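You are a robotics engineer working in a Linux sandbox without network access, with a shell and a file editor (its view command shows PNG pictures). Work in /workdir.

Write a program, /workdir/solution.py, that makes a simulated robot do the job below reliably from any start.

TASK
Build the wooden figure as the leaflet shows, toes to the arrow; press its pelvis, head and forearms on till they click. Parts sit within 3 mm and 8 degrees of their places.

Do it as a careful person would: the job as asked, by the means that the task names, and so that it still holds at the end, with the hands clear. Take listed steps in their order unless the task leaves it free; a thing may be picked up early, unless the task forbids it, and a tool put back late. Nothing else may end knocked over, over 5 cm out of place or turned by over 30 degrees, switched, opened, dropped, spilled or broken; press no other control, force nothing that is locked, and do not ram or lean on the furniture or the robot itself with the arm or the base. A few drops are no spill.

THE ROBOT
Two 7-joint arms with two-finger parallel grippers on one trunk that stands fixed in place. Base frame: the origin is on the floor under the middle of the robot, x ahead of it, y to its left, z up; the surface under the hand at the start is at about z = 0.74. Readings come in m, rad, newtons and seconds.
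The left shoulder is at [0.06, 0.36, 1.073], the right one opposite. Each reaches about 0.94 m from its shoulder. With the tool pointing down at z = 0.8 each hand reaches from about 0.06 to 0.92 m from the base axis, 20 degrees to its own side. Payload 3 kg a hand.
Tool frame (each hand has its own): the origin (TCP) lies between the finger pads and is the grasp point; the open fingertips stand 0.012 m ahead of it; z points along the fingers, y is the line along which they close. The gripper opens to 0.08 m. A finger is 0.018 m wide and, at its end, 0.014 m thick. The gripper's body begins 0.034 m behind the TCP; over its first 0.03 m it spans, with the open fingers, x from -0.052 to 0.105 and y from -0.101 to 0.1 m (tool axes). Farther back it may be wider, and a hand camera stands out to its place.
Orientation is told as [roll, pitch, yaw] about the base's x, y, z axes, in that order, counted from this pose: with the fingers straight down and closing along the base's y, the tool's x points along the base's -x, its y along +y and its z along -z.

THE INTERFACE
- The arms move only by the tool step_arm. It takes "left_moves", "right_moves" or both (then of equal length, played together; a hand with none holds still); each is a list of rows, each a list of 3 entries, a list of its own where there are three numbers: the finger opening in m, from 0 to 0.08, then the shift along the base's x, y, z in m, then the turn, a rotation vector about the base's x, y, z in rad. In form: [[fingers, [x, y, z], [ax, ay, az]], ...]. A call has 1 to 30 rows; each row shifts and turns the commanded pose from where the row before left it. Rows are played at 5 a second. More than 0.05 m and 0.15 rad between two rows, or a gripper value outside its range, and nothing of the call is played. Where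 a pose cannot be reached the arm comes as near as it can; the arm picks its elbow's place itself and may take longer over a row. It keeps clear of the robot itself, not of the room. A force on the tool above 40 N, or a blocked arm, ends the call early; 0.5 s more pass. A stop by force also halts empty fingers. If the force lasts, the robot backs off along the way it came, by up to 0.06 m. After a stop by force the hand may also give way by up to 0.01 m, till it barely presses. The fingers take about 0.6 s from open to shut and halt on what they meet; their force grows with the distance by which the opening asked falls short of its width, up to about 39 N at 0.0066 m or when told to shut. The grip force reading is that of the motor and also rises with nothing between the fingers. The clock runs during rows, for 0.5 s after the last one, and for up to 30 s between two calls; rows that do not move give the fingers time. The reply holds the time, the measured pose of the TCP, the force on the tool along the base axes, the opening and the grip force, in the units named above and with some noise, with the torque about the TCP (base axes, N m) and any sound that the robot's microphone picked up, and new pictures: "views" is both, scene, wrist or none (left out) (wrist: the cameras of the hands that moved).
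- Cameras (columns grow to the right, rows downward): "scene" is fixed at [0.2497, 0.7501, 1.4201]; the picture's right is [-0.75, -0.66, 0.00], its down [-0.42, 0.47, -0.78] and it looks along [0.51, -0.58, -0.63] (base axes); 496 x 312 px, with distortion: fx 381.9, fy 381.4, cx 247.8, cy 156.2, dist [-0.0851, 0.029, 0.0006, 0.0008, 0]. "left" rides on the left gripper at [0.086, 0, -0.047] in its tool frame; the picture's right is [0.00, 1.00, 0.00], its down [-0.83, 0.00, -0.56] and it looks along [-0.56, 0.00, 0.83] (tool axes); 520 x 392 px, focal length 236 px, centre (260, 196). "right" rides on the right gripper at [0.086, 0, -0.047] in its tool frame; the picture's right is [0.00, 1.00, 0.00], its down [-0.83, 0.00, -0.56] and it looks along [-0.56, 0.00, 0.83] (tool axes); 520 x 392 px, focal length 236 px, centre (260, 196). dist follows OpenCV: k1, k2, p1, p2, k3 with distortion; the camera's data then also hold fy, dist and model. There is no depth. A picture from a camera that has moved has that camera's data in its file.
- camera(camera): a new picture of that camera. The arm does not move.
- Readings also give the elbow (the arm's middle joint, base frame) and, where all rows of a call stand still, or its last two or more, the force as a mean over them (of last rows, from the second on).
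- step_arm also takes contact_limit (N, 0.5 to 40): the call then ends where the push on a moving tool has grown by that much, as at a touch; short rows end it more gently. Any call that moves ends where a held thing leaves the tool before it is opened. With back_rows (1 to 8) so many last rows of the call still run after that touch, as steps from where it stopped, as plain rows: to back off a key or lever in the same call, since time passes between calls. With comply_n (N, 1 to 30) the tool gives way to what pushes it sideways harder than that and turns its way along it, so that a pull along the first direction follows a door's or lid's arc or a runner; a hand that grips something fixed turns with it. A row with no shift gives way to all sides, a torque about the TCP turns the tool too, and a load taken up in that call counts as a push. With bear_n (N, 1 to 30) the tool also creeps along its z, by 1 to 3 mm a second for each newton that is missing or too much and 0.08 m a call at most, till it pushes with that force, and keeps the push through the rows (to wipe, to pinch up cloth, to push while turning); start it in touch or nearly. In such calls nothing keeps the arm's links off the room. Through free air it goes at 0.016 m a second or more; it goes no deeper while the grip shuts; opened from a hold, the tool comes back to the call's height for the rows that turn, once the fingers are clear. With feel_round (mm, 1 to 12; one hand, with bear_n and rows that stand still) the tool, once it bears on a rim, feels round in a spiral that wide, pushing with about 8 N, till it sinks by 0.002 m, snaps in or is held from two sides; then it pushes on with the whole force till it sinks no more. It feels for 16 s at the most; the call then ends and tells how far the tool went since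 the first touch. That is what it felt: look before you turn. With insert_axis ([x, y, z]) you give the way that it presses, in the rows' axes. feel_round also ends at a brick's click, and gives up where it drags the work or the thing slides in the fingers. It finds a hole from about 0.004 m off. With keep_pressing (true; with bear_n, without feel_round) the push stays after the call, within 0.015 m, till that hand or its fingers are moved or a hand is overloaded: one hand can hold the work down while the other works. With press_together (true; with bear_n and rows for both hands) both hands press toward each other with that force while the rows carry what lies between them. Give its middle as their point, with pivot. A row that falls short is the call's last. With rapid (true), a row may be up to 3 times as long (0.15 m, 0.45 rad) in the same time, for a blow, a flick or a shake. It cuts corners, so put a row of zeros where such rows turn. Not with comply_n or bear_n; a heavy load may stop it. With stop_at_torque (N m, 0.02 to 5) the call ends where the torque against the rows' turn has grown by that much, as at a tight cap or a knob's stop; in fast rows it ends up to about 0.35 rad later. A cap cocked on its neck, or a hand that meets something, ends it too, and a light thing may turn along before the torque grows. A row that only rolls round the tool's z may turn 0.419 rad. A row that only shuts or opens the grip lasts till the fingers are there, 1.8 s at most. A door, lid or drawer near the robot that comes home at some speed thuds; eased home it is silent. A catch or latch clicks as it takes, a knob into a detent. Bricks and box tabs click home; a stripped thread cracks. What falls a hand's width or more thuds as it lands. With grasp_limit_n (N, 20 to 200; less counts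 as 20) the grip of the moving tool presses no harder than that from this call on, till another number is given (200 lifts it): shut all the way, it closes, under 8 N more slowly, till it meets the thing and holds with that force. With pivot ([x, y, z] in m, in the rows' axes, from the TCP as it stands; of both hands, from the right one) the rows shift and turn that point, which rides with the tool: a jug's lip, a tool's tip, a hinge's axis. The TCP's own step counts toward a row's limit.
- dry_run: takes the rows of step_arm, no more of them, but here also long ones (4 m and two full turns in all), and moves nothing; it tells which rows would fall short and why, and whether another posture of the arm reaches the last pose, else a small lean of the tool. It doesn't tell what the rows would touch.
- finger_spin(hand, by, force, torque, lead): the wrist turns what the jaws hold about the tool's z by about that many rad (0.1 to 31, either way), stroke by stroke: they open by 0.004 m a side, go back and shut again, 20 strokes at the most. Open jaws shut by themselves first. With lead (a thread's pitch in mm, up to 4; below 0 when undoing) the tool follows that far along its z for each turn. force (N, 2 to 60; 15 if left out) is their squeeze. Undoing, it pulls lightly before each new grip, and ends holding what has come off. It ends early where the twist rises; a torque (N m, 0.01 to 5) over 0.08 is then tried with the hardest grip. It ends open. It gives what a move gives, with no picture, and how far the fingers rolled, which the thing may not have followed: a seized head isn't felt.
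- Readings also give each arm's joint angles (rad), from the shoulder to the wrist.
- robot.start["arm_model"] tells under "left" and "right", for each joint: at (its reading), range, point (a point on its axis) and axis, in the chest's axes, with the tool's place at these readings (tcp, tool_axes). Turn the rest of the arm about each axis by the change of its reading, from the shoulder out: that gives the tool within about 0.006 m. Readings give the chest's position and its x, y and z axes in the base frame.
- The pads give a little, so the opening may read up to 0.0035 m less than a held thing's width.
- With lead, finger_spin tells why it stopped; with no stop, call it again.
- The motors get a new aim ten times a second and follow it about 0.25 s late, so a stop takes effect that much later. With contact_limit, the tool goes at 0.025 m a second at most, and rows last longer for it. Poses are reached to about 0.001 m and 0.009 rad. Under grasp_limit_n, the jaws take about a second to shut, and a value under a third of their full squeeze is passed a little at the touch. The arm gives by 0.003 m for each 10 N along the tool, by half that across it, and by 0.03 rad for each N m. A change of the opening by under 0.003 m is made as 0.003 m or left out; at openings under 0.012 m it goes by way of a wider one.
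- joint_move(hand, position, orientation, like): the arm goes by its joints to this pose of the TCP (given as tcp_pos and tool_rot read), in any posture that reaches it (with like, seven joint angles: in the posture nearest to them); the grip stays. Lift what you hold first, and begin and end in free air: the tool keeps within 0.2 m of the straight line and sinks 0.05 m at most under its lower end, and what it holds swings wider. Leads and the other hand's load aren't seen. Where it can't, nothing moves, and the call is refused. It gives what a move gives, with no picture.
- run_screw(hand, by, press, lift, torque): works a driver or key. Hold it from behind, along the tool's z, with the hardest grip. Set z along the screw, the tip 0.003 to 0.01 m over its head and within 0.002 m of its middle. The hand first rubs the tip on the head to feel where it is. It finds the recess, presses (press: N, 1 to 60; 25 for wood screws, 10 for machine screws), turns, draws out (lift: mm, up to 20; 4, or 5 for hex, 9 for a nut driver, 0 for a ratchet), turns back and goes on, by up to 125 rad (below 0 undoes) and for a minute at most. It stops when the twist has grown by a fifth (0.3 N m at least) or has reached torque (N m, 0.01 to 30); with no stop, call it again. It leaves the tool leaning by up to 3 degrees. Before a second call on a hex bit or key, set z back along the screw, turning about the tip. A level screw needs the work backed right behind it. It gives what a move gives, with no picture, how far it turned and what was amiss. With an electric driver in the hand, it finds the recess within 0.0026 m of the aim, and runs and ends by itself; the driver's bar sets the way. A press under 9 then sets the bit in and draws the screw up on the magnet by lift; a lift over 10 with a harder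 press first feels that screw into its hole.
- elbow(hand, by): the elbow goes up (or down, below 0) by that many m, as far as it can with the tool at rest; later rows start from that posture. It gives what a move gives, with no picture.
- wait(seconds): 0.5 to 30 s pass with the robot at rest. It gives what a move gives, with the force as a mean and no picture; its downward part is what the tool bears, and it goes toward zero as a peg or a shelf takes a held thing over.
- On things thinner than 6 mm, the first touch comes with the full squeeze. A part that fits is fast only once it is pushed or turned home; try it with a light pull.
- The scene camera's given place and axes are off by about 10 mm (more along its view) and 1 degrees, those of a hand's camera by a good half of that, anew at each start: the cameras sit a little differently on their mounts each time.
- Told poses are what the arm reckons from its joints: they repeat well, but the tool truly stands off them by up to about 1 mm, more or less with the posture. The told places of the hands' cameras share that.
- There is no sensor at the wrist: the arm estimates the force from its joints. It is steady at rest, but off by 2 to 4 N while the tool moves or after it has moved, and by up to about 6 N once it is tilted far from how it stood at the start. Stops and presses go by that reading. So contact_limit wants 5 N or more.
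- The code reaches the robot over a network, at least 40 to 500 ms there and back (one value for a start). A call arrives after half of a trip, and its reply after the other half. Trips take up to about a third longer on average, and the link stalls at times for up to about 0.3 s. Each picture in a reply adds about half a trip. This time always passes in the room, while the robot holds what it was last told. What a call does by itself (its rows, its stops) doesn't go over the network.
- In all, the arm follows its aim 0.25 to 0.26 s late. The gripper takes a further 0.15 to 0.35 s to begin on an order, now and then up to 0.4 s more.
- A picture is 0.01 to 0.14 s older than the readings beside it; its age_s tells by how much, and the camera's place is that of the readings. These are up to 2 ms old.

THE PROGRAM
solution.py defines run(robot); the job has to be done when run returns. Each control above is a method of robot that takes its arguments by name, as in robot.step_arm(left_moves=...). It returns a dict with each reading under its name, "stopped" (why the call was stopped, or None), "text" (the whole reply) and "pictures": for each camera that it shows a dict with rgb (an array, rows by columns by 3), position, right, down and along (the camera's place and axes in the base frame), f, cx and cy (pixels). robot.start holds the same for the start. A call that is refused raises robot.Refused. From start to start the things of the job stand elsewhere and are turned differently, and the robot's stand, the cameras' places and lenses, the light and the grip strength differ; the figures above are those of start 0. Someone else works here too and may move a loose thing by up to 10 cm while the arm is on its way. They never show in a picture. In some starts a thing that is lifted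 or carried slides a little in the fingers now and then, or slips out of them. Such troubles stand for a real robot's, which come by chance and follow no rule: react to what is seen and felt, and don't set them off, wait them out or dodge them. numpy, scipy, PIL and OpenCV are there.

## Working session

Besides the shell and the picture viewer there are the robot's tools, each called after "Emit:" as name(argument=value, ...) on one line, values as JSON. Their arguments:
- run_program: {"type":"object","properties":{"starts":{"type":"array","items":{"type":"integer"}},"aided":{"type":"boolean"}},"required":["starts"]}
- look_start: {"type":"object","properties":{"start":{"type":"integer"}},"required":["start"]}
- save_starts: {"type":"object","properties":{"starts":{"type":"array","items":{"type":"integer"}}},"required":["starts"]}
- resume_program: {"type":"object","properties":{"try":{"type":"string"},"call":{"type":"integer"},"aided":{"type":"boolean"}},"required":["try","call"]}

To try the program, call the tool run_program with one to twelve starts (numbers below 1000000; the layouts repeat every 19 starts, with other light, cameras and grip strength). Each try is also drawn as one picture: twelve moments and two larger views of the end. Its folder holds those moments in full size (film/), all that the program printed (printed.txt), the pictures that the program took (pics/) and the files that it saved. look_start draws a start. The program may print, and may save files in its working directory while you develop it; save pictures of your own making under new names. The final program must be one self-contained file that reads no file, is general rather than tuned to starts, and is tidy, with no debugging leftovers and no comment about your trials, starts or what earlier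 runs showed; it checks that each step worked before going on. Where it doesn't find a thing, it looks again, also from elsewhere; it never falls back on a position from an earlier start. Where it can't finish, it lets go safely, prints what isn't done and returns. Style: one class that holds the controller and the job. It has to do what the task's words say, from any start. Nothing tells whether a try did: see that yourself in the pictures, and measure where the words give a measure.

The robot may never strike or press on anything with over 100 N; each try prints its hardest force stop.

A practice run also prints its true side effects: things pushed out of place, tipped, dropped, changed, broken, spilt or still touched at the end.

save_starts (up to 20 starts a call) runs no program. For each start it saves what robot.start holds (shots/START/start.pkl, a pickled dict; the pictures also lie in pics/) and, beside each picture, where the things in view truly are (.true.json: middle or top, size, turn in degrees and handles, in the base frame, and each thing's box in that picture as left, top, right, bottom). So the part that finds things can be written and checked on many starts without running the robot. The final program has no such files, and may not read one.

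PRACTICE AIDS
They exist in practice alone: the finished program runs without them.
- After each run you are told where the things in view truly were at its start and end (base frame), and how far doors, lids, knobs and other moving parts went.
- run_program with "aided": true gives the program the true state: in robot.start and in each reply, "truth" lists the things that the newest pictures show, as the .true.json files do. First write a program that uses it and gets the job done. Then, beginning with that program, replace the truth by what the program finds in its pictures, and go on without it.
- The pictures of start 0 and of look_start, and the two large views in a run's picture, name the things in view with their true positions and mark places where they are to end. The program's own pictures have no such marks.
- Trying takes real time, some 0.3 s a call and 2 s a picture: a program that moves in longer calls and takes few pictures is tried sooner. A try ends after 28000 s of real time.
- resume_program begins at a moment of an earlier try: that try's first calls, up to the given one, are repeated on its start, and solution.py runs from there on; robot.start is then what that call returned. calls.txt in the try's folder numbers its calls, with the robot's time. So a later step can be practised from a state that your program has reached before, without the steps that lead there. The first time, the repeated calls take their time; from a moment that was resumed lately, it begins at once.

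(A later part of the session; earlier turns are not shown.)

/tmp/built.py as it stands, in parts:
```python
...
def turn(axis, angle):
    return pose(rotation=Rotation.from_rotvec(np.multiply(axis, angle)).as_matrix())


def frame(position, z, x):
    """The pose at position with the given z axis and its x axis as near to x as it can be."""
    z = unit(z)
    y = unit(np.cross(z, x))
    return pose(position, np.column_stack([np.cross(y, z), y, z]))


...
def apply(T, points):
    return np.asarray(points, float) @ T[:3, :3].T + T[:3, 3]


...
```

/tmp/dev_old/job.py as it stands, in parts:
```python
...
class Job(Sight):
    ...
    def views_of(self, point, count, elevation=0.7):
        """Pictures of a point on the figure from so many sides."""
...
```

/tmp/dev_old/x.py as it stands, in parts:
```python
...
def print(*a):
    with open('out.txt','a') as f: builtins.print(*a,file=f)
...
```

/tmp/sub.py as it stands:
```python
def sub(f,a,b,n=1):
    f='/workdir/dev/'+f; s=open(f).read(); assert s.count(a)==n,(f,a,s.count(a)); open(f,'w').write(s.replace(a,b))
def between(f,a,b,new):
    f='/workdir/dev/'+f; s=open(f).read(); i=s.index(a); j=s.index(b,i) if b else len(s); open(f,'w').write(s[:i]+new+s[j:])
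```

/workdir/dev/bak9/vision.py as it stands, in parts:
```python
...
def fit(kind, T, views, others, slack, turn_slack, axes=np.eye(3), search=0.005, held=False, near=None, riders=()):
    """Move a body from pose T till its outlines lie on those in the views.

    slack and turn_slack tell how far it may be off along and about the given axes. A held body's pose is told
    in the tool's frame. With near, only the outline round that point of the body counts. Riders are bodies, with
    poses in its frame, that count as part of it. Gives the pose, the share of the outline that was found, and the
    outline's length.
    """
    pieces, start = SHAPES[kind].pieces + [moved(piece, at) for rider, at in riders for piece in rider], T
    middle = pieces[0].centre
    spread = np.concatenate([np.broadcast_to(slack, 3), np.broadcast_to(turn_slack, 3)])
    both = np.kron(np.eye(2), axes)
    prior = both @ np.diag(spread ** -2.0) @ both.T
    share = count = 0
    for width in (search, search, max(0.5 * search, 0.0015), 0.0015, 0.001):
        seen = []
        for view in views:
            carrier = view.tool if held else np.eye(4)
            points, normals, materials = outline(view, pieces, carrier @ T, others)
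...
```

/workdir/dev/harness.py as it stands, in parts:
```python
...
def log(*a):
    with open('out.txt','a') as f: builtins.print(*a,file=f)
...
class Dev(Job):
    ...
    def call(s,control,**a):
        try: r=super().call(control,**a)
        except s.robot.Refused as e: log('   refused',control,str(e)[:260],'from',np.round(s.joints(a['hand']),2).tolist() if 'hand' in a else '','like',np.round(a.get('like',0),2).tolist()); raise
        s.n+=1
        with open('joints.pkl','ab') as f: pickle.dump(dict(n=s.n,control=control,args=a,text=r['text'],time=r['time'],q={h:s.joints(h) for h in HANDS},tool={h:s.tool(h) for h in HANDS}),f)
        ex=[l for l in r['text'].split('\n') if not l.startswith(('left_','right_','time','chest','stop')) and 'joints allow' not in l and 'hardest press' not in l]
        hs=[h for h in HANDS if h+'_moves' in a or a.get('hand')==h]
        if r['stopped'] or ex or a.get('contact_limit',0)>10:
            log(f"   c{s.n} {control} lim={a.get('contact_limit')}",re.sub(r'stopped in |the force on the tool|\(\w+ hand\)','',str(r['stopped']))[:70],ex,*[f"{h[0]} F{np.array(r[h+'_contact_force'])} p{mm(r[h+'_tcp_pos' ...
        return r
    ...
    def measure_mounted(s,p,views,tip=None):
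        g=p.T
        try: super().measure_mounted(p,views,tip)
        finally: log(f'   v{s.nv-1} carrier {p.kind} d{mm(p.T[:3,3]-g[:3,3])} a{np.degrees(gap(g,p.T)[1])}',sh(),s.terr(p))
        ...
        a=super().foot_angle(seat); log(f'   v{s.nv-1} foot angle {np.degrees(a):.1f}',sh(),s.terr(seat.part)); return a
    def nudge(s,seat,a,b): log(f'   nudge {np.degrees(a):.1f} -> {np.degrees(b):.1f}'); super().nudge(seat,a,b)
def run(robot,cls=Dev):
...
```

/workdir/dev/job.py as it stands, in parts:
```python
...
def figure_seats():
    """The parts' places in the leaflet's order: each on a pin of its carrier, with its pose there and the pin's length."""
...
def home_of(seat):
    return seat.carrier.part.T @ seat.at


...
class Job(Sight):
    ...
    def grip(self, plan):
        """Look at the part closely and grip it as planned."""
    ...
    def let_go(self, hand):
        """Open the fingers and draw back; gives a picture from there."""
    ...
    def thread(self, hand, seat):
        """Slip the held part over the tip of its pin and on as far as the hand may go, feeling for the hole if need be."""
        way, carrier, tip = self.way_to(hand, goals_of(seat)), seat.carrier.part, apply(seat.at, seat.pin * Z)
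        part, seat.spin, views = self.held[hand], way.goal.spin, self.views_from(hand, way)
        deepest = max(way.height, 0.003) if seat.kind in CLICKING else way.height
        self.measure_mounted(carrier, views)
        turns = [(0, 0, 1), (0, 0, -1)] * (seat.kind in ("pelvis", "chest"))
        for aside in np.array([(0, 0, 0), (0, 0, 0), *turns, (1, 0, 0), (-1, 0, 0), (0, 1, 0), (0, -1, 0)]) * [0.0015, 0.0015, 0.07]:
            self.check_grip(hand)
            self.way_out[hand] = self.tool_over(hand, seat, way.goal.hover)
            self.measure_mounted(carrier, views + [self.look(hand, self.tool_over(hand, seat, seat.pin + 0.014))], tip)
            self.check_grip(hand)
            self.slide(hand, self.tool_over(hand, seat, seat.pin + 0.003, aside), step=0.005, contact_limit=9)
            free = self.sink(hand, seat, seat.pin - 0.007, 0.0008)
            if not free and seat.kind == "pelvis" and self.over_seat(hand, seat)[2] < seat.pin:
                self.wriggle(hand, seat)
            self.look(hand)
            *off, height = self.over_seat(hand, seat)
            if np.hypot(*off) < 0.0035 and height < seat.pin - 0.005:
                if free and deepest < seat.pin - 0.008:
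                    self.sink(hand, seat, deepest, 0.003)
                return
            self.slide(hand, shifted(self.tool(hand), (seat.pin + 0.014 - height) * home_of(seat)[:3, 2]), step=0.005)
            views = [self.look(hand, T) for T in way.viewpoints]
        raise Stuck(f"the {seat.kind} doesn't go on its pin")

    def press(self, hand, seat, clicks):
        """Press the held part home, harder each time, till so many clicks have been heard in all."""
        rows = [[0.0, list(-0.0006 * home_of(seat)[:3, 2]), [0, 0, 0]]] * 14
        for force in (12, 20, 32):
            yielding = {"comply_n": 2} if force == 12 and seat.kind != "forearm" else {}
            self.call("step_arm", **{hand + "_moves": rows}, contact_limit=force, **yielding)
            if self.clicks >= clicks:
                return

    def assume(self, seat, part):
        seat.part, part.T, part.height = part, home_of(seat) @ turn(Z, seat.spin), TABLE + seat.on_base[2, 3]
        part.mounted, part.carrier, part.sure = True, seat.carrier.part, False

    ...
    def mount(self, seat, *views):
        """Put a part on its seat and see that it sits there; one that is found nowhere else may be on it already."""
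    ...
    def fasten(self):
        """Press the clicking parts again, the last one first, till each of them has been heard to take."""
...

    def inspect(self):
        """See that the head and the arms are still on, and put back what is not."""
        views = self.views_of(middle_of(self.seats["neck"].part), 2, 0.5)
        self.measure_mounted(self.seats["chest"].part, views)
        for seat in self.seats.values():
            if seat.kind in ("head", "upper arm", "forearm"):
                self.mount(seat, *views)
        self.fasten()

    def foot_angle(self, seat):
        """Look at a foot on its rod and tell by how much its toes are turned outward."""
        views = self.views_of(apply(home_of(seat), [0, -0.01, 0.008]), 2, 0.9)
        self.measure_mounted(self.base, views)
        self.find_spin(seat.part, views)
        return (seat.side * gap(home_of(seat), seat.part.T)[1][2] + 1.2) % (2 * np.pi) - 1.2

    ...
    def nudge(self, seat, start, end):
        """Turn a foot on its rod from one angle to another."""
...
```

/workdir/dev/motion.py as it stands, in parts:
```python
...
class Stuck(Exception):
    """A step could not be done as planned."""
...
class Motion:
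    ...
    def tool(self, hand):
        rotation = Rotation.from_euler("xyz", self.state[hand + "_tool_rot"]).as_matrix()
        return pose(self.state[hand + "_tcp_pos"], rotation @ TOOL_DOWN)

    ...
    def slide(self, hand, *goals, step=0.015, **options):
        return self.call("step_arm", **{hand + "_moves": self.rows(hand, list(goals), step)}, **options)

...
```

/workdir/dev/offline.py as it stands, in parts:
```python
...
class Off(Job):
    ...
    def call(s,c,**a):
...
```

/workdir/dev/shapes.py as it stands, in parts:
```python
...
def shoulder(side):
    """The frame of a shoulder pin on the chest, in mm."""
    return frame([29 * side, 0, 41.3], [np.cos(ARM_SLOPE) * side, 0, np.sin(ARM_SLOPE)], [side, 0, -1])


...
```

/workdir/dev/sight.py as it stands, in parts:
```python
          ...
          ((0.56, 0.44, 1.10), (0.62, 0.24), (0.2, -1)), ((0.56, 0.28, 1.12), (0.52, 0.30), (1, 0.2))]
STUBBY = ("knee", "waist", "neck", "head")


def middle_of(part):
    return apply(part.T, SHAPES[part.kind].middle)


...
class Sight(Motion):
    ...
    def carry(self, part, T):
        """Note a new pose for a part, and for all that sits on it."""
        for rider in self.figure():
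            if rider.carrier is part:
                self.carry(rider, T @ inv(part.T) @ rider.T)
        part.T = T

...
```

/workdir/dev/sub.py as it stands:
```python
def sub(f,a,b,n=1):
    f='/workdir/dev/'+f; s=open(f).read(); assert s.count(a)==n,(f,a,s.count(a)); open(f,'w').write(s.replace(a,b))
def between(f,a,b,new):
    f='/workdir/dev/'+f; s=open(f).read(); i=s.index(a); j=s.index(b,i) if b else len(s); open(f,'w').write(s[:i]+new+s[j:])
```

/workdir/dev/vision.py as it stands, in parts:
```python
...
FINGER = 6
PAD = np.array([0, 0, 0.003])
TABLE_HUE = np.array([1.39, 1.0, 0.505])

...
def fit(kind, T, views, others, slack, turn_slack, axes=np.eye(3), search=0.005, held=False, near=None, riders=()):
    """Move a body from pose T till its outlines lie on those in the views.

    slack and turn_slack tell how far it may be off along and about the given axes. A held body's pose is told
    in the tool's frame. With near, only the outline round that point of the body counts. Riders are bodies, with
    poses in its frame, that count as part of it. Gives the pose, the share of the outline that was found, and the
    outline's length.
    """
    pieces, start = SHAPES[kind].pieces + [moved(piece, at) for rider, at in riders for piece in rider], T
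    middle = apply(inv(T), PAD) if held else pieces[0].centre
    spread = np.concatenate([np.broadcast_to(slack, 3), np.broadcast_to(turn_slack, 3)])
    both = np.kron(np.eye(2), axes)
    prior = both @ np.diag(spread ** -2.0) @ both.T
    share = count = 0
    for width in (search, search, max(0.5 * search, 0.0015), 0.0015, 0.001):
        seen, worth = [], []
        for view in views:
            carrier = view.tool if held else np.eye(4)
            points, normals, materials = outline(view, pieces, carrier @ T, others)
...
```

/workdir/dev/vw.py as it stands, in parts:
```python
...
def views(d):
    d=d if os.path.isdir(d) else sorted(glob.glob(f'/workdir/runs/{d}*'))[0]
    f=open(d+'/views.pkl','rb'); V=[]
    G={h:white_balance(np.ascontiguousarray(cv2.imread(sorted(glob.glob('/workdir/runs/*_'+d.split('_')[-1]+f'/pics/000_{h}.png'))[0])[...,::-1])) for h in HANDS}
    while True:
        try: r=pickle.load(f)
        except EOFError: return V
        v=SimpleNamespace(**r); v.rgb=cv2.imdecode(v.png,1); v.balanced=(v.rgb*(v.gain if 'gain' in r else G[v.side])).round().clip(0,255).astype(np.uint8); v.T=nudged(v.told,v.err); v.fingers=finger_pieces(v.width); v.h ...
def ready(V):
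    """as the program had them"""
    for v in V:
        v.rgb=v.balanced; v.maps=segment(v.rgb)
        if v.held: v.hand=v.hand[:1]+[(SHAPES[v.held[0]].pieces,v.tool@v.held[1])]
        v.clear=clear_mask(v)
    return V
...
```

View /workdir/v/a.png

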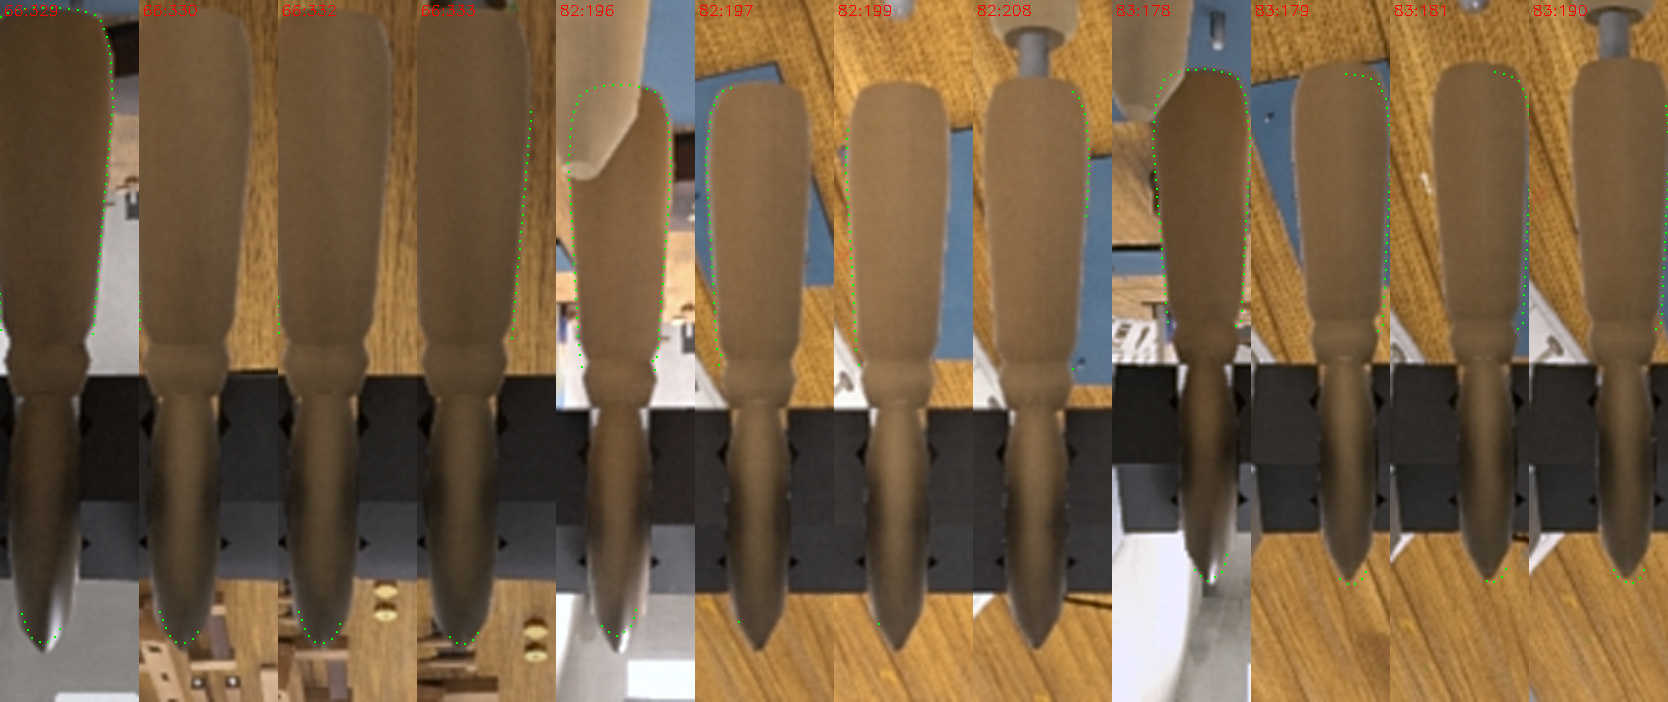

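```bash
cd /workdir/dev; export OPENBLAS_NUM_THREADS=1; python3 - <<'EOF'
from sub import *
sub('vision.py','''    middle = apply(inv(T), PAD) if held else pieces[0].centre
''','''    middle = pieces[0].centre
''')
sub('vision.py','''PAD = np.array([0, 0, 0.003])
''','')
sub('sight.py','''STUBBY = ("knee", "waist", "neck", "head")
''','''STUBBY = ("knee", "waist", "neck", "head")
PAD = np.array([0, 0, 0.003])
''')
sub('job.py','''        turns = [(0, 0, 1), (0, 0, -1)] * (seat.kind in ("pelvis", "chest"))
        for aside in np.array([(0, 0, 0), (0, 0, 0), *turns, (1, 0, 0), (-1, 0, 0), (0, 1, 0), (0, -1, 0)]) * [0.0015, 0.0015, 0.07]:
''','''        turns = [(0, 0, 0.07), (0, 0, -0.07)] * (seat.kind in ("pelvis", "chest"))
        for aside in [(0, 0, 0), (0, 0, 0), *turns, *[apply(turn(Z, k * np.pi / 3), 0.002 * X) for k in (0, 3, 1, 4, 2, 5)]]:
''')
sub('job.py','''            if np.hypot(*off) < 0.0035 and height < seat.pin - 0.005:''','''            if np.linalg.norm(np.subtract(off, aside[:2])) < 0.0035 and height < seat.pin - 0.005:''')
between('job.py','    def press(self','    def assume(','''    def press(self, hand, seat, clicks):
        """Press the held part on, harder each time, till so many clicks have been heard in all; an upright one goes right home."""
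        rows, level = [[0.0, list(-0.0006 * home_of(seat)[:3, 2]), [0, 0, 0]]] * 14, seat.kind == "forearm"
        if not level:
            self.call("step_arm", **{hand + "_moves": rows}, contact_limit=12, comply_n=2)
        for more in (10, 12):
            self.call("step_arm", **{hand + "_moves": rows}, contact_limit=more)
            if self.clicks >= clicks:
                return

''')
sub('job.py','rows, level = [[0.0, list(-0.0006 * home_of(seat)[:3, 2]), [0, 0, 0]]] * 14, seat.kind == "forearm"\n        if not level:','rows = [[0.0, list(-0.0006 * home_of(seat)[:3, 2]), [0, 0, 0]]] * 14\n        if seat.kind != "forearm":')
EOF
grep -h "heard: snap\|lim=\(12\|20\|32\) " ../runs/032_*/out.txt ../runs/027_*/out.txt | grep -v "p\[ *[0-9.]* *-\?[0-9]\{2,3\}\.[0-9]* 10[5-9]" | cut -c1-150 | head -50; awk '/^== step 18/{p=1} /^== step 19/{p=0} p' ../runs/032_start81/out.txt | cut -c1-190; awk '/^== step 16/{p=1} /^== step 17/{p=0} p' ../runs/032_start82/out.txt | cut -c1-190 | head -12; grep -B6 "lies otherwise" ../runs/032_start82/out.txt | cut -c1-190;  grep -B8 "can't be brought" ../runs/032_start74/out.txt | cut -c1-190
```

```text
   c306 step_arm lim=12 None [] r F[-1.3  0.9  3.2] p[604.    0.6 923.9]
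   c307 step_arm lim=20 None ['heard: snap'] r F[-7.3 -1.1 20.9] p[604.1   0.8 922.7]
   c399 step_arm lim=12 None [] r F[-0.4  1.1  7.6] p[ 604.7    1.6 1048. ]
   c400 step_arm lim=20 None ['heard: snap'] r F[-3.7 -1.5 16.8] p[ 604.8    1.6 1042.7]
   c333 step_arm lim=12 None [] r F[-5.  -0.8  7.3] p[594.5  -9.4 920.6]
   c334 step_arm lim=20 None ['heard: snap'] r F[-10.5  -4.6  21.3] p[594.6  -9.2 919.2]
   c380 step_arm lim=20 None [] r F[-0.7  1.1  0.3] p[ 818.7 -219.1  820.7]
   c417 step_arm lim=12 None ['heard: snap'] r F[-4.8 -1.7  7.6] p[ 602.6   -8.6 1043.1]
   c315 step_arm lim=12 None [] r F[0.4 2.8 2. ] p[601.9  -0.4 922.8]
   c316 step_arm lim=20 None ['heard: snap'] r F[-4.   0.2 16.8] p[601.9  -0.3 921.7]
   c431 step_arm lim=12 None [] l F[ 2.3  1.6 -2.7] p[ 602.4   -0.1 1046.4]
   c432 step_arm lim=20 None ['heard: snap'] l F[ 1.2  1.7 15.3] p[ 602.7   -0.3 1043.1]
   c529 step_arm lim=12 None ['heard: snap'] r F[ 1.8 -4.7  4.8] p[ 598.4 -117.  1070.1]
   c324 step_arm lim=12 None [] l F[0.6 2.9 3.2] p[623.3 -21.  924.8]
   c325 step_arm lim=20 None ['heard: snap'] l F[-2.   4.7 16. ] p[623.4 -20.8 923.4]
   c406 step_arm lim=12 None ['heard: snap'] r F[ 4.3  1.3 12.4] p[ 626.7  -28.3 1044.9]
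   c307 step_arm lim=12 None [] r F[-0.8  0.2 10.2] p[671.9  -1.7 926.4]
   c308 step_arm lim=20 None ['heard: snap'] r F[-4.6 -3.6 23.5] p[672.  -2. 925.]
   c391 step_arm lim=12 None ['heard: snap'] r F[ 3.3  2.1 13.6] p[ 673.2   -2.5 1046.3]
   c279 step_arm lim=12 None [] r F[3.3 0.1 1.1] p[579.6  -3.  967.1]
   c280 step_arm lim=20 None ['heard: snap'] r F[ 2.2 -0.9 15.3] p[580.2  -3.4 965.6]
   c357 step_arm lim=12 None ['heard: snap'] r F[ 2.   2.4 13.3] p[ 591.    -9.6 1042.7]
   c57 step_arm lim=20 None [] l F[-0.6  1.1 -3.4] p[771.6  82.9 813.7]
   c448 step_arm lim=20 None [] r F[-1.6  2.8  0.4] p[603.4  -1.7 971.1]
   c299 step_arm lim=12 None [] l F[ 4.8 -4.2  5.2] p[602.6   1.7 922.7]
   c301 step_arm lim=32 None [] l F[ 3.3 -1.7 11.7] p[602.5   1.6 922.4]
   c310 step_arm lim=12 None [] l F[ 2.4 -3.1  6.5] p[601.6   1.5 922.9]
   c312 step_arm lim=32 None [] l F[ 1.8 -2.5  5.1] p[601.7   1.5 923. ]
   c323 step_arm lim=12 None [] r F[-1.9  2.6  5.3] p[601.8   1.5 923.6]
   c325 step_arm lim=32 None [] r F[-3.6  1.8  6.7] p[601.9   1.9 923.6]
   c336 step_arm lim=12 None [] l F[1.5 0.4 3.5] p[601.9   0.1 923.1]
   c338 step_arm lim=32 None [] l F[1.2 0.4 3.7] p[601.9   0.1 923.1]
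   c413 step_arm lim=12 None ['heard: snap, snap'] r F[-2.2  1.  13.7] p[ 602.6    1.7 1041.6]
   c59 step_arm lim=20 None [] r F[0.8 0.6 2.4] p[837.6 -51.1 808.2]
   c418 step_arm lim=12 None [] l F[1.4 2.6 3.7] p[663.7  -2.1 922.6]
   c420 step_arm lim=32 None ['heard: snap'] l F[3.9 0.8 8.4] p[663.9  -1.9 921.4]
   c496 step_arm lim=12 None [] r F[ 3.1 -0.3  9.6] p[ 665.    -3.6 1045.7]
   c497 step_arm lim=22 None ['heard: snap'] r F[ 2.5  0.4 12.6] p[ 664.9   -3.4 1040.9]
   c343 step_arm lim=12 None [] r F[ 2.3 -2.5  3.8] p[635.1   0.1 923.3]
   c345 step_arm lim=32 None ['heard: snap'] r F[ 1.9 -2.8 11.5] p[635.1   0.3 922.1]
   c429 step_arm lim=12 None ['heard: snap'] r F[ 4.1 -0.3 12.6] p[ 629.    -0.1 1044.1]
   c375 step_arm lim=12 None [] r F[ 5.1 -0.8  4.2] p[594.3  -2.6 923.6]
   c377 step_arm lim=32 None ['heard: snap'] r F[ 6.8  1.3 11.2] p[594.5  -1.9 922.4]
   c459 step_arm lim=12 None [] r F[ 1.6 -2.1  9.3] p[ 593.8   -1.1 1047.4]
   c460 step_arm lim=22 None ['heard: snap'] r F[ 1.4 -2.4 12.6] p[ 593.9   -1.2 1042.5]
   c318 step_arm lim=12 None [] l F[ 1.7 -1.6 -0.9] p[634.1  -1.  924. ]
   c320 step_arm lim=32 None ['heard: snap'] l F[ 1.9 -2.4  5.6] p[634.5  -0.8 922.7]
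   c395 step_arm lim=12 None ['heard: snap'] r F[-2.4  1.1 15. ] p[ 640.3  -10.1 1043. ]
   c478 step_arm lim=12 None ['heard: snap'] r F[2.5 4.7 4.8] p[ 632.9   94.  1054.6]
== step 18 put the neck on c373 t967.0 real812
c373 grip neck right at[ 819.2 -219.2  748.1] tilt0 w17+16 cost0.8
   v149 see neck d[-0.3 -0.   0.2] sh1.00/133 err[-0.  -0.2  0.2] tilt0/0 yaw-93/-47
   c379 step_arm lim=10 row 10 :  changed by as much as was asked; the commanded pose now lies [] r F[-1.3 -0.8  1.7] p[ 819.7 -219.2  769.8]
!! STUCK the fingers met something on their way to the neck @ grip
   c380 step_arm lim=20 None [] r F[-0.7  1.1  0.3] p[ 818.7 -219.1  820.7]
c380 grip neck right at[ 819.  -219.2  748.2] tilt0 w17+16 cost0.9
   v151 see neck d[ 0.1 -0.  -0.1] sh1.00/133 err[ 0.1 -0.3  0.1] tilt0/0 yaw-120/-47
   v152 grip neck d[ 0.1  0.1 -0.7] a[-0.  -0.2 -0. ] sh0.98/61 err[-0.5  0.1  1. ] tilt1/0 yaw-120/-24
   v154 carrier pelvis d[-0.1  0.   0.3] a[-0.5 -0.  -0.1] sh0.89/63 err[ 0.2  0.2 -0.3] tilt0/0 yaw92/92
   v155 carrier pelvis d[ 0.1 -0.2 -0.4] a[-0.  -0.1 -0.2] sh0.84/58 err[ 0.1  0.1 -0.7] tilt0/0 yaw92/92
   v155 c393 over seat [-0.1  0.5 30.1] pin27 F[-1.3 -0.5  1.6]
   v156 c395 over seat [-0.2 -0.3 20.2] pin27 F[-0.6 -2.   0.8]
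   v156 c395 over seat [-0.2 -0.3 20.2] pin27 F[-0.6 -2.   0.8]
   v157 sits neck True d[ 0.5 -0.1  1.5] sh0.97/30 w0.84 err[-0.1  0.2 -1.1] tilt0/0 yaw-118/-23
== step 16 put the waist on c318 t734.1 real646
c318 grip waist right at[ 693.7 -212.4  748.7] tilt0 w26+16 cost1.0
!! STUCK the waist is not where it was @ lose
v144 stock missing [] lying ['head']
c356 grip waist right at[ 690.7 -281.   749. ] tilt0 w26+16 cost1.0
   v145 see waist d[ 0.2 -0.8 -0.1] sh1.00/153 err[-0.2  0.2  1.1] tilt0/0 yaw145/62
   v146 grip waist d[-0.1 -0.5 -0.9] a[ 0.  -0.2 -0. ] sh0.88/76 err[-0.1  0.9  1.2] tilt0/0 yaw145/62
   v148 carrier pelvis d[-1.   0.2 -0. ] a[-0.2  0.3  1. ] sh0.62/141 err[-0.6  0.1  0.4] tilt0/0 yaw90/88
   v149 carrier pelvis d[ 0.  -0.  -0.2] a[ 0.3  0.3 -1.3] sh0.35/79 err[-0.3 -0.2  0.2] tilt1/0 yaw89/88
   v149 c368 over seat [ 0.3 -0.1 98.1] pin95 F[ 1.3  0.1 -0.6]
   v150 c370 over seat [-0.   0.8 89.1] pin95 F[ 1.4  1.2 -2.5]
   v150 c370 over seat [-0.   0.8 89.1] pin95 F[ 1.4  1.2 -2.5]
   v86 c221 over seat [ 0.3  0.3 82.8] pin89 F[ 1.4 -0.5  2.5]
   v86 c221 over seat [ 0.3  0.3 82.8] pin89 F[ 1.4 -0.5  2.5]
   v87 sits knee True d[ 0.6  0.6 -0.3] sh0.85/20 w0.77 err[0.2 0.5 0.8] tilt0/0 yaw89/-22
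== step 9 put the right knee on c224 t517.5 real498
c224 grip knee left at[854.8  59.6 748.7] tilt38 w14+16 cost10.7
   v89 see knee d[-1.   0.1 -1. ] sh1.00/124 err[0.  0.2 0.7] tilt1/0 yaw97/-143
!! STUCK the knee lies otherwise than it seemed @ grip
   v145 c360 over seat [-0.4 -0.3 30. ] pin27 F[1.  1.2 0.3]
   v146 c362 over seat [ 0.1 -0.6 19.5] pin27 F[ 0.   0.7 -0.2]
   v146 c362 over seat [ 0.1 -0.6 19.5] pin27 F[ 0.   0.7 -0.2]
   v147 sits neck True d[1.2 0.2 1.4] sh0.73/26 w0.80 err[ 0.  -0.6 -1.4] tilt0/0 yaw-120/-106
== step 19 put the head on c365 t930.4 real722
c365 grip head right at[ 846.3 -141.7  754.2] tilt15 w29+16 cost1.2
   v149 see head d[ 0.8  0.8 -0.3] sh1.00/172 err[0.6 0.6 1.3] tilt92/92 yaw149/147
   v150 grip head d[-0.5 -0.4  0.8] a[-0.   0.5 -0.1] sh0.99/98 err[1.3 2.  0. ] tilt93/92 yaw149/147
!! STUCK the head can't be brought to its place in this grip @ way_to
```

```bash
cd /workdir/dev; python3 - <<'EOF'
from sub import *
between('job.py','    def press(self','    def assume(','''    def press(self, hand, seat, clicks):
        """Press the held part home, harder each time, till so many clicks have been heard in all."""
        axis = home_of(seat)[:3, 2]
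        rows = {hand + "_moves": [[0.0, list(-0.0006 * axis), [0, 0, 0]]] * 14}
        if seat.kind != "forearm":
            self.call("step_arm", **rows, contact_limit=12, comply_n=2)
        for force in (21, 28, 34):
            self.call("step_arm", **rows, contact_limit=max(force - axis @ self.state[hand + "_contact_force"], 5))
            if self.clicks >= clicks:
                return

''')
sub('harness.py',"a.get('contact_limit',0)>10:","a.get('contact_limit',0)>10 or traceback.extract_stack()[-2].name=='press':")
EOF
grep -n " 1021\.[0-9]" ../runs/032_start84/calls.txt | cut -c1-120; echo "032_start84 19" > resume.txt; echo 20 > last.txt
```

```text
367:367 1021.5 s step_arm
```

Emit:
resume_program(try="032_start84", call=367, aided=true)

```text
start 84: the program ran to its end; ended at 1078 s after 22 calls; force stops 0; side effects: none; picture: runs/033_start84/film.png
truly, at the start (base frame, m): figure base middle [0.849, -0.052, 0.832], turned 81.0 degrees; figure foot middle [0.83, 0.377, 0.747], turned -76.0 degrees; figure shin middle [0.786, 0.169, 0.777], turned -18.0 degrees; knee ball middle [0.602, 0.353, 0.747], turned -105.0 degrees; figure thigh middle [0.551, 0.315, 0.769], turned 165.0 degrees; figure foot middle [0.552, 0.205, 0.747], turned 172.0 degrees; figure shin middle [0.632, 0.012, 0.769], turned -112.0 degrees; knee ball middle [0.598, 0.151, 0.747], turned -73.0 degrees; figure thigh middle [0.629, 0.087, 0.769], turned -135.0 degrees; waist ball middle [0.707, -0.095, 0.748], turned -87.0 degrees; figure chest middle [0.733, -0.389, 0.778], turned -108.0 degrees; figure neck middle [0.523, -0.236, 0.746], turned 86.0 degrees; upper arm middle [0.753, -0.152, 0.748], turned -3.0 degrees; upper arm middle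 [0.58, -0.372, 0.77], turned 23.0 degrees; figure pelvis middle [0.613, -0.135, 0.752], turned -163.0 degrees; figure head middle [0.549, -0.091, 0.753], turned 41.0 degrees
truly, at the end (base frame, m): figure base middle [0.674, -0.002, 0.832], turned -91.0 degrees; figure foot middle [0.662, 0.013, 0.769], turned -94.0 degrees; figure shin middle [0.674, 0.012, 0.806], turned -49.0 degrees; knee ball middle [0.674, 0.012, 0.842], turned -136.0 degrees; figure thigh middle [0.674, 0.012, 0.878], turned 137.0 degrees; figure foot middle [0.661, -0.016, 0.769], turned -90.0 degrees; figure shin middle [0.673, -0.016, 0.806], turned -113.0 degrees; knee ball middle [0.673, -0.016, 0.842], turned -64.0 degrees; figure thigh middle [0.673, -0.016, 0.878], turned -124.0 degrees; waist ball middle [0.673, -0.002, 0.948], turned -54.0 degrees; figure chest middle [0.673, -0.002, 0.986], turned -91.0 degrees; figure neck middle [0.673, -0.001, 1.014], turned 43.0 degrees; upper arm middle [0.753, -0.152, 0.748], turned -3.0 degrees; upper arm middle [0.58, -0.372, 0.77], turned 23.0 degrees; figure pelvis middle [0.674, -0.002, 0.971], turned 89.0 degrees; figure head middle [0.673, -0.002, 1.041], turned 111.0 degrees
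The figure is built.
done 389 8 1077.9
```

```bash
cd /workdir/dev; rm resume.txt last.txt; cut -c1-170 ../runs/033_start84/out.txt | tail -9
```

```text
   v4 carrier pelvis d[-0.6  0.1  0.4] a[ 0.1  0.2 -0.4] sh0.96/24 err[-1.5  0.5  0.1] tilt0/0 yaw88/89
   v5 carrier pelvis d[-0.  0. -0.] a[ 0.   0.  -0.4] sh0.89/28 err[-1.5  0.5  0.1] tilt0/0 yaw88/89
   v5 c380 over seat [ 0.4  0.4 17.5] pin14 F[1.3 1.5 5.6]
   v6 c382 over seat [-0.3 -0.7  8.9] pin14 F[2.1 2.  9.8]
   v6 c382 over seat [-0.3 -0.7  8.9] pin14 F[2.1 2.  9.8]
   c384 step_arm lim=12 None ['heard: snap'] r F[ 1.3  2.  17.7] p[ 671.9   -1.3 1043.6]
   c385 step_arm lim=5 row 6 :  changed by as much as was asked; the commanded pose now lies  [] r F[2.6 2.5 6.3] p[ 671.9   -1.3 1043.5]
   v7 sits head True d[ 0.7 -0.2  1.8] sh1.00/50 w0.97 err[-0.5  0.5 -0.1] tilt0/1 yaw58/111
== step 20 press the clicking parts home c387 t1072.9 real42
```

```bash
cd /workdir; cat > solution.py <<'EOF'
def run(robot):
    def head(r): return [(t['centre'],t['tilt']) for t in r.get('truth',[]) if t['name'] in('figure head','figure neck')]
    r=robot.step_arm(right_moves=[[0.0,[0,0,0],[0,0,0]]],views='wrist'); print(r['right_contact_force'],r['right_tcp_pos'],head(r))
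    for k in range(2):
        r=robot.step_arm(right_moves=[[0.0,[0,0,-0.0006],[0,0,0]]]*14,contact_limit=7.5,views='wrist'); print(r['stopped'] and r['stopped'][:30],r['right_contact_force'],r['right_tcp_pos'],head(r))
    r=robot.step_arm(right_moves=[[0.04,[0,0,0],[0,0,0]]]*5,views='wrist'); print(head(r))
EOF
sed -n 389,393p runs/032_start84/calls.txt
```

```text
389 1077.6 s step_arm
390 1079.7 s step_arm
391 1083.4 s step_arm
392 1085.7 s step_arm
393 1088.2 s step_arm
```

Emit:
resume_program(try="032_start84", call=391, aided=true)

```text
start 84: the program ran to its end; ended at 1093 s after 4 calls; force stops 0; side effects: none; picture: runs/034_start84/film.png
truly, at the start (base frame, m): figure base middle [0.849, -0.052, 0.832], turned 81.0 degrees; figure foot middle [0.83, 0.377, 0.747], turned -76.0 degrees; figure shin middle [0.786, 0.169, 0.777], turned -18.0 degrees; knee ball middle [0.602, 0.353, 0.747], turned -105.0 degrees; figure thigh middle [0.551, 0.315, 0.769], turned 165.0 degrees; figure foot middle [0.552, 0.205, 0.747], turned 172.0 degrees; figure shin middle [0.632, 0.012, 0.769], turned -112.0 degrees; knee ball middle [0.598, 0.151, 0.747], turned -73.0 degrees; figure thigh middle [0.629, 0.087, 0.769], turned -135.0 degrees; waist ball middle [0.707, -0.095, 0.748], turned -87.0 degrees; figure chest middle [0.733, -0.389, 0.778], turned -108.0 degrees; figure neck middle [0.523, -0.236, 0.746], turned 86.0 degrees; upper arm middle [0.753, -0.152, 0.748], turned -3.0 degrees; upper arm middle [0.58, -0.372, 0.77], turned 23.0 degrees; figure pelvis middle [0.613, -0.135, 0.752], turned -163.0 degrees; figure head middle [0.549, -0.091, 0.753], turned 41.0 degrees
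truly, at the end (base frame, m): figure base middle [0.673, -0.002, 0.832], turned -91.0 degrees; figure foot middle [0.661, 0.013, 0.769], turned -94.0 degrees; figure shin middle [0.674, 0.012, 0.806], turned -49.0 degrees; knee ball middle [0.674, 0.012, 0.842], turned -136.0 degrees; figure thigh middle [0.674, 0.012, 0.878], turned 137.0 degrees; figure foot middle [0.661, -0.016, 0.769], turned -90.0 degrees; figure shin middle [0.673, -0.016, 0.806], turned -113.0 degrees; knee ball middle [0.673, -0.016, 0.842], turned -63.0 degrees; figure thigh middle [0.673, -0.016, 0.878], turned -124.0 degrees; waist ball middle [0.674, -0.001, 0.948], turned -54.0 degrees; figure chest middle [0.673, -0.002, 0.986], turned -91.0 degrees; figure neck middle [0.673, -0.002, 1.015], turned 42.0 degrees; upper arm middle [0.753, -0.152, 0.748], turned -3.0 degrees; upper arm middle [0.58, -0.372, 0.77], turned 23.0 degrees; figure pelvis middle [0.673, -0.002, 0.971], turned 89.0 degrees; figure head middle [0.673, -0.002, 1.041], turned 111.0 degrees
[3.1, 2.1, 13.5] [0.6732, -0.0026, 1.0463] [([0.673, -0.002, 1.014], 0), ([0.673, -0.003, 1.043], 3)]
stopped in row 11 (right hand) [1.6, 0.9, 7.3] [0.6731, -0.0024, 1.0443] [([0.673, -0.002, 1.014], 2), ([0.673, -0.002, 1.041], 2)]
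stopped in row 7 (right hand): [2.3, 2.1, 6.6] [0.6731, -0.0024, 1.0444] [([0.673, -0.002, 1.014], 2), ([0.673, -0.003, 1.041], 2)]
[([0.673, -0.002, 1.015], 1), ([0.673, -0.002, 1.041], 2)]
```

```bash
cd /workdir/dev; cp stub.txt ../solution.py; export OPENBLAS_NUM_THREADS=1; cat > ch.py <<'EOF'
from vw import *
from job import *
seats=figure_seats()
yaw=lambda T:np.degrees(np.arctan2(T[1,0],T[0,0]))
w=lambda a:(a+90)%180-90
for r in sys.argv[1:]:
    V=[v for v in views(r) if v.step==29]
    if len(V)<2: continue
    V=ready(V[:2]); v=V[0]; B=dict(v.bodies); tr={}
    for x in V:
        for t in x.truth: tr.setdefault(t['name'],{})[t['centre'][1]>B['base'][1,3]+0.02]=t
    chest=B['chest']; chest=frame(chest[:3,3],Z,chest[:3,0])
    low=[(SHAPES[k].pieces,T) for k,T in v.bodies if k not in('chest','upper arm','forearm')]
    riders=[(SHAPES[k].pieces,inv(B['chest'])@T) for k,T in v.bodies if k in('upper arm','forearm')]
    nominal=[(SHAPES[s.kind].pieces,inv(seats['chest'].on_base)@s.on_base) for s in seats.values() if s.kind in('upper arm','forearm')]
    out=[]
    for rd,ot in (([],low+[(SHAPES[k].pieces,T) for k,T in v.bodies if k in('upper arm','forearm')]),(riders,low),(nominal,low)):
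        T,share,count=fit('chest',chest,V,ot,[0.003,0.003,0.001],[0.01,0.01,0.06],search=0.008,riders=rd)
        out.append(f'{w(yaw(T)-yaw(B["base"])):5.1f} ({share:.2f}/{count})')
    g=lambda n:list(tr.get(n,{}).values())
    ua=tr.get('upper arm',{}); by=g('figure base')[0]['yaw'] if g('figure base') else np.nan
    d=np.subtract(ua[True]['centre'],ua[False]['centre']) if len(ua)==2 else [np.nan]*2
    print(r[-2:],'before %.1f'%w(yaw(chest)-yaw(B['base'])),*out,'true chest',w(g('figure chest')[0]['yaw']-by),'arms %.1f'%w(np.degrees(np.arctan2(d[1],d[0]))-by),'base err %.1f'%w(yaw(B['base'])-by),flush=True)
EOF
python3 ch.py $(cd ../runs; ls -d 026_* 027_* 032_*)
```

```text
72 before 0.8   3.5 (0.96/98)   5.2 (0.81/582)   4.7 (0.78/574) true chest 4.0 arms 3.8 base err -0.0
73 before 1.6   2.5 (0.97/115)   3.3 (0.89/654)   4.0 (0.87/646) true chest 2.0 arms 2.4 base err -0.4
75 before 3.2   3.2 (0.94/102)   1.9 (0.83/608)   2.1 (0.80/613) true chest 4.0 arms 3.4 base err -0.2
76 before 3.2   1.1 (0.95/105)   2.7 (0.82/602)   2.6 (0.84/587) true chest 1.0 arms 0.5 base err -0.5
77 before 5.8   5.5 (1.00/111)   6.3 (0.83/648)   6.0 (0.83/651) true chest 5.0 arms 4.8 base err -0.3
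78 before 0.0  -0.2 (0.98/109)  -0.8 (0.92/633)  -1.3 (0.75/641) true chest 0.0 arms -0.5 base err 0.1
79 before -1.1   0.1 (0.94/108)   0.7 (0.83/624)   0.8 (0.84/631) true chest 1.0 arms 0.5 base err 0.5
80 before -0.6   0.5 (0.99/107)   0.8 (0.89/615)   1.7 (0.73/628) true chest 1.0 arms 1.0 base err 0.2
74 before 2.0   3.6 (0.97/99)   3.9 (0.90/576)   4.0 (0.75/574) true chest 3.0 arms 3.4 base err -0.1
81 before 7.4   3.2 (0.99/114)   6.2 (0.81/642)   4.8 (0.79/641) true chest 3.0 arms 3.8 base err -0.3
82 before 1.0  -0.3 (0.97/103)   1.3 (0.86/610)   0.8 (0.72/619) true chest -1.0 arms -0.9 base err -0.5
83 before 1.3   1.5 (0.90/124)   0.9 (0.85/657)   0.3 (0.77/639) true chest 1.0 arms 0.4 base err -0.5
84 before 1.9  -0.8 (0.94/102)   1.2 (0.81/600)   0.2 (0.82/599) true chest -1.0 arms -0.5 base err 0.0
85 before -2.4  -0.7 (0.97/102)   1.0 (0.89/604)   0.1 (0.73/601) true chest 0.0 arms 0.6 base err 0.7
```

```bash
cd /workdir/dev; python3 - <<'EOF'
from sub import *
between('job.py','    def inspect(self','    def foot_angle(','''    def swing_chest(self, angle):
        """Turn the chest on the spine by one of the forearms, and a little more for the play in the shoulder."""
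        plans = [plan for plan in (self.plan(self.seats[hand + " forearm"].part, None) for hand in HANDS) if plan]
        if not plans:
            raise Stuck("no forearm can be gripped")
        plan, chest = min(plans, key=lambda plan: plan.cost), self.seats["chest"].part
        self.grip(plan)
        swing = chest.T @ turn(Z, angle + 0.015 * np.sign(angle)) @ inv(chest.T)
        self.slide(plan.hand, swing @ self.tool(plan.hand), step=0.0015, contact_limit=7)
        self.carry(chest, swing @ chest.T)
        self.let_go(plan.hand)

    def inspect(self):
        """See that the head and the arms are still on and in line with the legs; put right what is not."""
        chest = self.seats["chest"].part
        for _ in range(4):
            views = self.views_of(middle_of(self.seats["neck"].part), 2, 0.5)
            self.measure_mounted(chest, views)
            for seat in self.seats.values():
                if seat.kind in ("head", "upper arm", "forearm"):
                    self.mount(seat, *views)
            self.fasten()
            angle = np.arctan(np.tan(np.arctan2(*(chest.T[:3, 0] @ self.base.T[:3, :3])[1::-1])))
            if abs(angle) < 0.025:
                return
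            self.swing_chest(-angle)
        raise Stuck("the chest doesn't turn straight")

''')
sub('job.py',"angle = np.arctan(np.tan(np.arctan2(*(chest.T[:3, 0] @ self.base.T[:3, :3])[1::-1])))","along, across, _ = chest.T[:3, 0] @ self.base.T[:3, :3]\n            angle = np.arctan(across / along)")
sub('harness.py',"    def nudge(s,seat,a,b)","    def swing_chest(s,a): log(f'   swing {np.degrees(a):.1f}'); super().swing_chest(a)\n    def nudge(s,seat,a,b)")
EOF
for r in 032_start81 027_start77 026_start72; do t=$(grep "== step 29" ../runs/$r/out.txt | sed 's/.* t\([0-9.]*\) .*/\1/'); grep " $t s" ../runs/$r/calls.txt; done; echo "032_start81 29" > resume.txt
```

```text
506 1304.9 s step_arm
594 1415.1 s step_arm
490 1251.4 s step_arm
```

Emit:
resume_program(try="032_start81", call=506, aided=true)

```text
start 81: the program ran to its end; ended at 1356 s after 21 calls; force stops 0; side effects: none; picture: runs/035_start81/film.png
truly, at the start (base frame, m): figure base middle [0.707, -0.04, 0.832], turned -74.0 degrees; figure foot middle [0.569, -0.111, 0.747], turned -177.0 degrees; figure shin middle [0.852, -0.026, 0.769], turned 178.0 degrees; knee ball middle [0.644, 0.079, 0.747], turned 31.0 degrees; figure thigh middle [0.551, 0.073, 0.769], turned 132.0 degrees; figure foot middle [0.622, 0.168, 0.747], turned -160.0 degrees; figure shin middle [0.564, 0.124, 0.769], turned -179.0 degrees; knee ball middle [0.528, 0.337, 0.747], turned -96.0 degrees; figure thigh middle [0.744, 0.214, 0.777], turned 103.0 degrees; waist ball middle [0.709, -0.422, 0.756], turned -53.0 degrees; figure chest middle [0.912, -0.133, 0.77], turned 141.0 degrees; figure neck middle [0.819, -0.219, 0.754], turned -47.0 degrees; upper arm middle [0.789,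 -0.151, 0.77], turned 157.0 degrees; upper arm middle [0.864, -0.226, 0.77], turned -58.0 degrees; figure pelvis middle [0.783, -0.211, 0.757], turned 163.0 degrees; figure head middle [0.554, -0.219, 0.753], turned 54.0 degrees
truly, at the end (base frame, m): figure base middle [0.604, -0.009, 0.832], turned -89.0 degrees; figure foot middle [0.591, 0.005, 0.769], turned -91.0 degrees; figure shin middle [0.604, -0.023, 0.806], turned -136.0 degrees; knee ball middle [0.604, -0.023, 0.842], turned 41.0 degrees; figure thigh middle [0.603, 0.005, 0.878], turned -174.0 degrees; figure foot middle [0.592, -0.023, 0.769], turned -91.0 degrees; figure shin middle [0.603, 0.005, 0.806], turned -146.0 degrees; knee ball middle [0.604, 0.005, 0.842], turned -125.0 degrees; figure thigh middle [0.604, -0.023, 0.878], turned 28.0 degrees; waist ball middle [0.603, -0.009, 0.948], turned 0.0 degrees; figure chest middle [0.604, -0.009, 0.986], turned 90.0 degrees; figure neck middle [0.604, -0.009, 1.014], turned -21.0 degrees; upper arm middle [0.604, -0.068, 1.022], turned 83.0 degrees; upper arm middle [0.603, 0.051, 1.022], turned -4.0 degrees; figure pelvis middle [0.604, -0.009, 0.971], turned 92.0 degrees; figure head middle [0.604, -0.009, 1.041], turned 159.0 degrees
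The figure is built.
done 527 7 1355.6
```

```bash
cd /workdir/dev; cut -c1-150 ../runs/035_start81/out.txt | grep -v "sits" | head -20; echo "027_start77 29" > resume.txt
```

```text
== step 29 see that the figure stands whole c506 t1304.9 real0
   v1 carrier chest d[-0.9  0.5  0.9] a[ 0.1 -0.1 -3.6] sh0.97/117 err[-0.3  0.2  0.8] tilt0/0 yaw-86/94
   swing -3.8
c511 grip forearm right at[ 604.6  -84.7 1035.5] tilt49 w8+16 cost0.1
   v3 carrier chest d[ 0.5 -0.5 -0.7] a[-0.2 -0.   2.1] sh0.95/65 err[ 0.3 -0.2  0.1] tilt0/0 yaw-83/94
   v3 carrier upper arm d[ 2.5  0.  -0.5] a[-0.1  0.1  5. ] sh0.85/20 err[-0.1 -1.   0.3] tilt50/52 yaw96/86
   v3 carrier forearm d[ 5.7 -0.3 -1. ] a[0.7 0.2 3.8] sh0.98/104 
   v6 carrier chest d[-0.5  0.2  0.6] a[-0.1 -0.1 -2.2] sh0.97/110 err[-0.3  0.1  0.7] tilt0/0 yaw-90/90
```

Emit:
resume_program(try="027_start77", call=594, aided=true)

```text
start 77: the program ran to its end; ended at 1620 s after 102 calls; force stops 0; side effects: none; picture: runs/036_start77/film.png
truly, at the start (base frame, m): figure base middle [0.707, -0.007, 0.832], turned 35.0 degrees; figure foot middle [0.653, 0.289, 0.747], turned 134.0 degrees; figure shin middle [0.577, 0.423, 0.769], turned -162.0 degrees; knee ball middle [0.545, 0.099, 0.747], turned 70.0 degrees; figure thigh middle [0.661, 0.219, 0.769], turned -121.0 degrees; figure foot middle [0.525, 0.405, 0.747], turned 173.0 degrees; figure shin middle [0.602, 0.267, 0.769], turned -85.0 degrees; knee ball middle [0.754, 0.299, 0.755], turned 138.0 degrees; figure thigh middle [0.874, 0.119, 0.75], turned -167.0 degrees; waist ball middle [0.576, -0.41, 0.748], turned -165.0 degrees; figure chest middle [0.586, -0.248, 0.77], turned -169.0 degrees; figure neck middle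 [0.765, -0.376, 0.754], turned -69.0 degrees; upper arm middle [0.547, 0.041, 0.77], turned 152.0 degrees; upper arm middle [0.614, -0.133, 0.77], turned 143.0 degrees; figure pelvis middle [0.885, -0.051, 0.75], turned 87.0 degrees; figure head middle [0.562, -0.056, 0.753], turned -140.0 degrees
truly, at the end (base frame, m): figure base middle [0.636, 0.004, 0.832], turned -63.0 degrees; figure foot middle [0.632, -0.014, 0.769], turned -60.0 degrees; figure shin middle [0.63, 0.017, 0.806], turned -175.0 degrees; knee ball middle [0.642, -0.008, 0.842], turned 11.0 degrees; figure thigh middle [0.63, 0.017, 0.878], turned -89.0 degrees; figure foot middle [0.619, 0.012, 0.769], turned -63.0 degrees; figure shin middle [0.643, -0.008, 0.806], turned -141.0 degrees; knee ball middle [0.63, 0.017, 0.842], turned 143.0 degrees; figure thigh middle [0.642, -0.008, 0.878], turned 43.0 degrees; waist ball middle [0.635, 0.004, 0.947], turned -82.0 degrees; figure chest middle [0.636, 0.005, 0.985], turned 112.0 degrees; figure neck middle [0.636, 0.005, 1.013], turned 2.0 degrees; upper arm middle [0.613, 0.06, 1.021], turned -133.0 degrees; upper arm middle [0.658, -0.051, 1.021], turned 172.0 degrees; figure pelvis middle [0.636, 0.005, 0.97], turned 117.0 degrees; figure head middle [0.636, 0.005, 1.04], turned -60.0 degrees
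The figure is built.
done 696 42 1620.1
```

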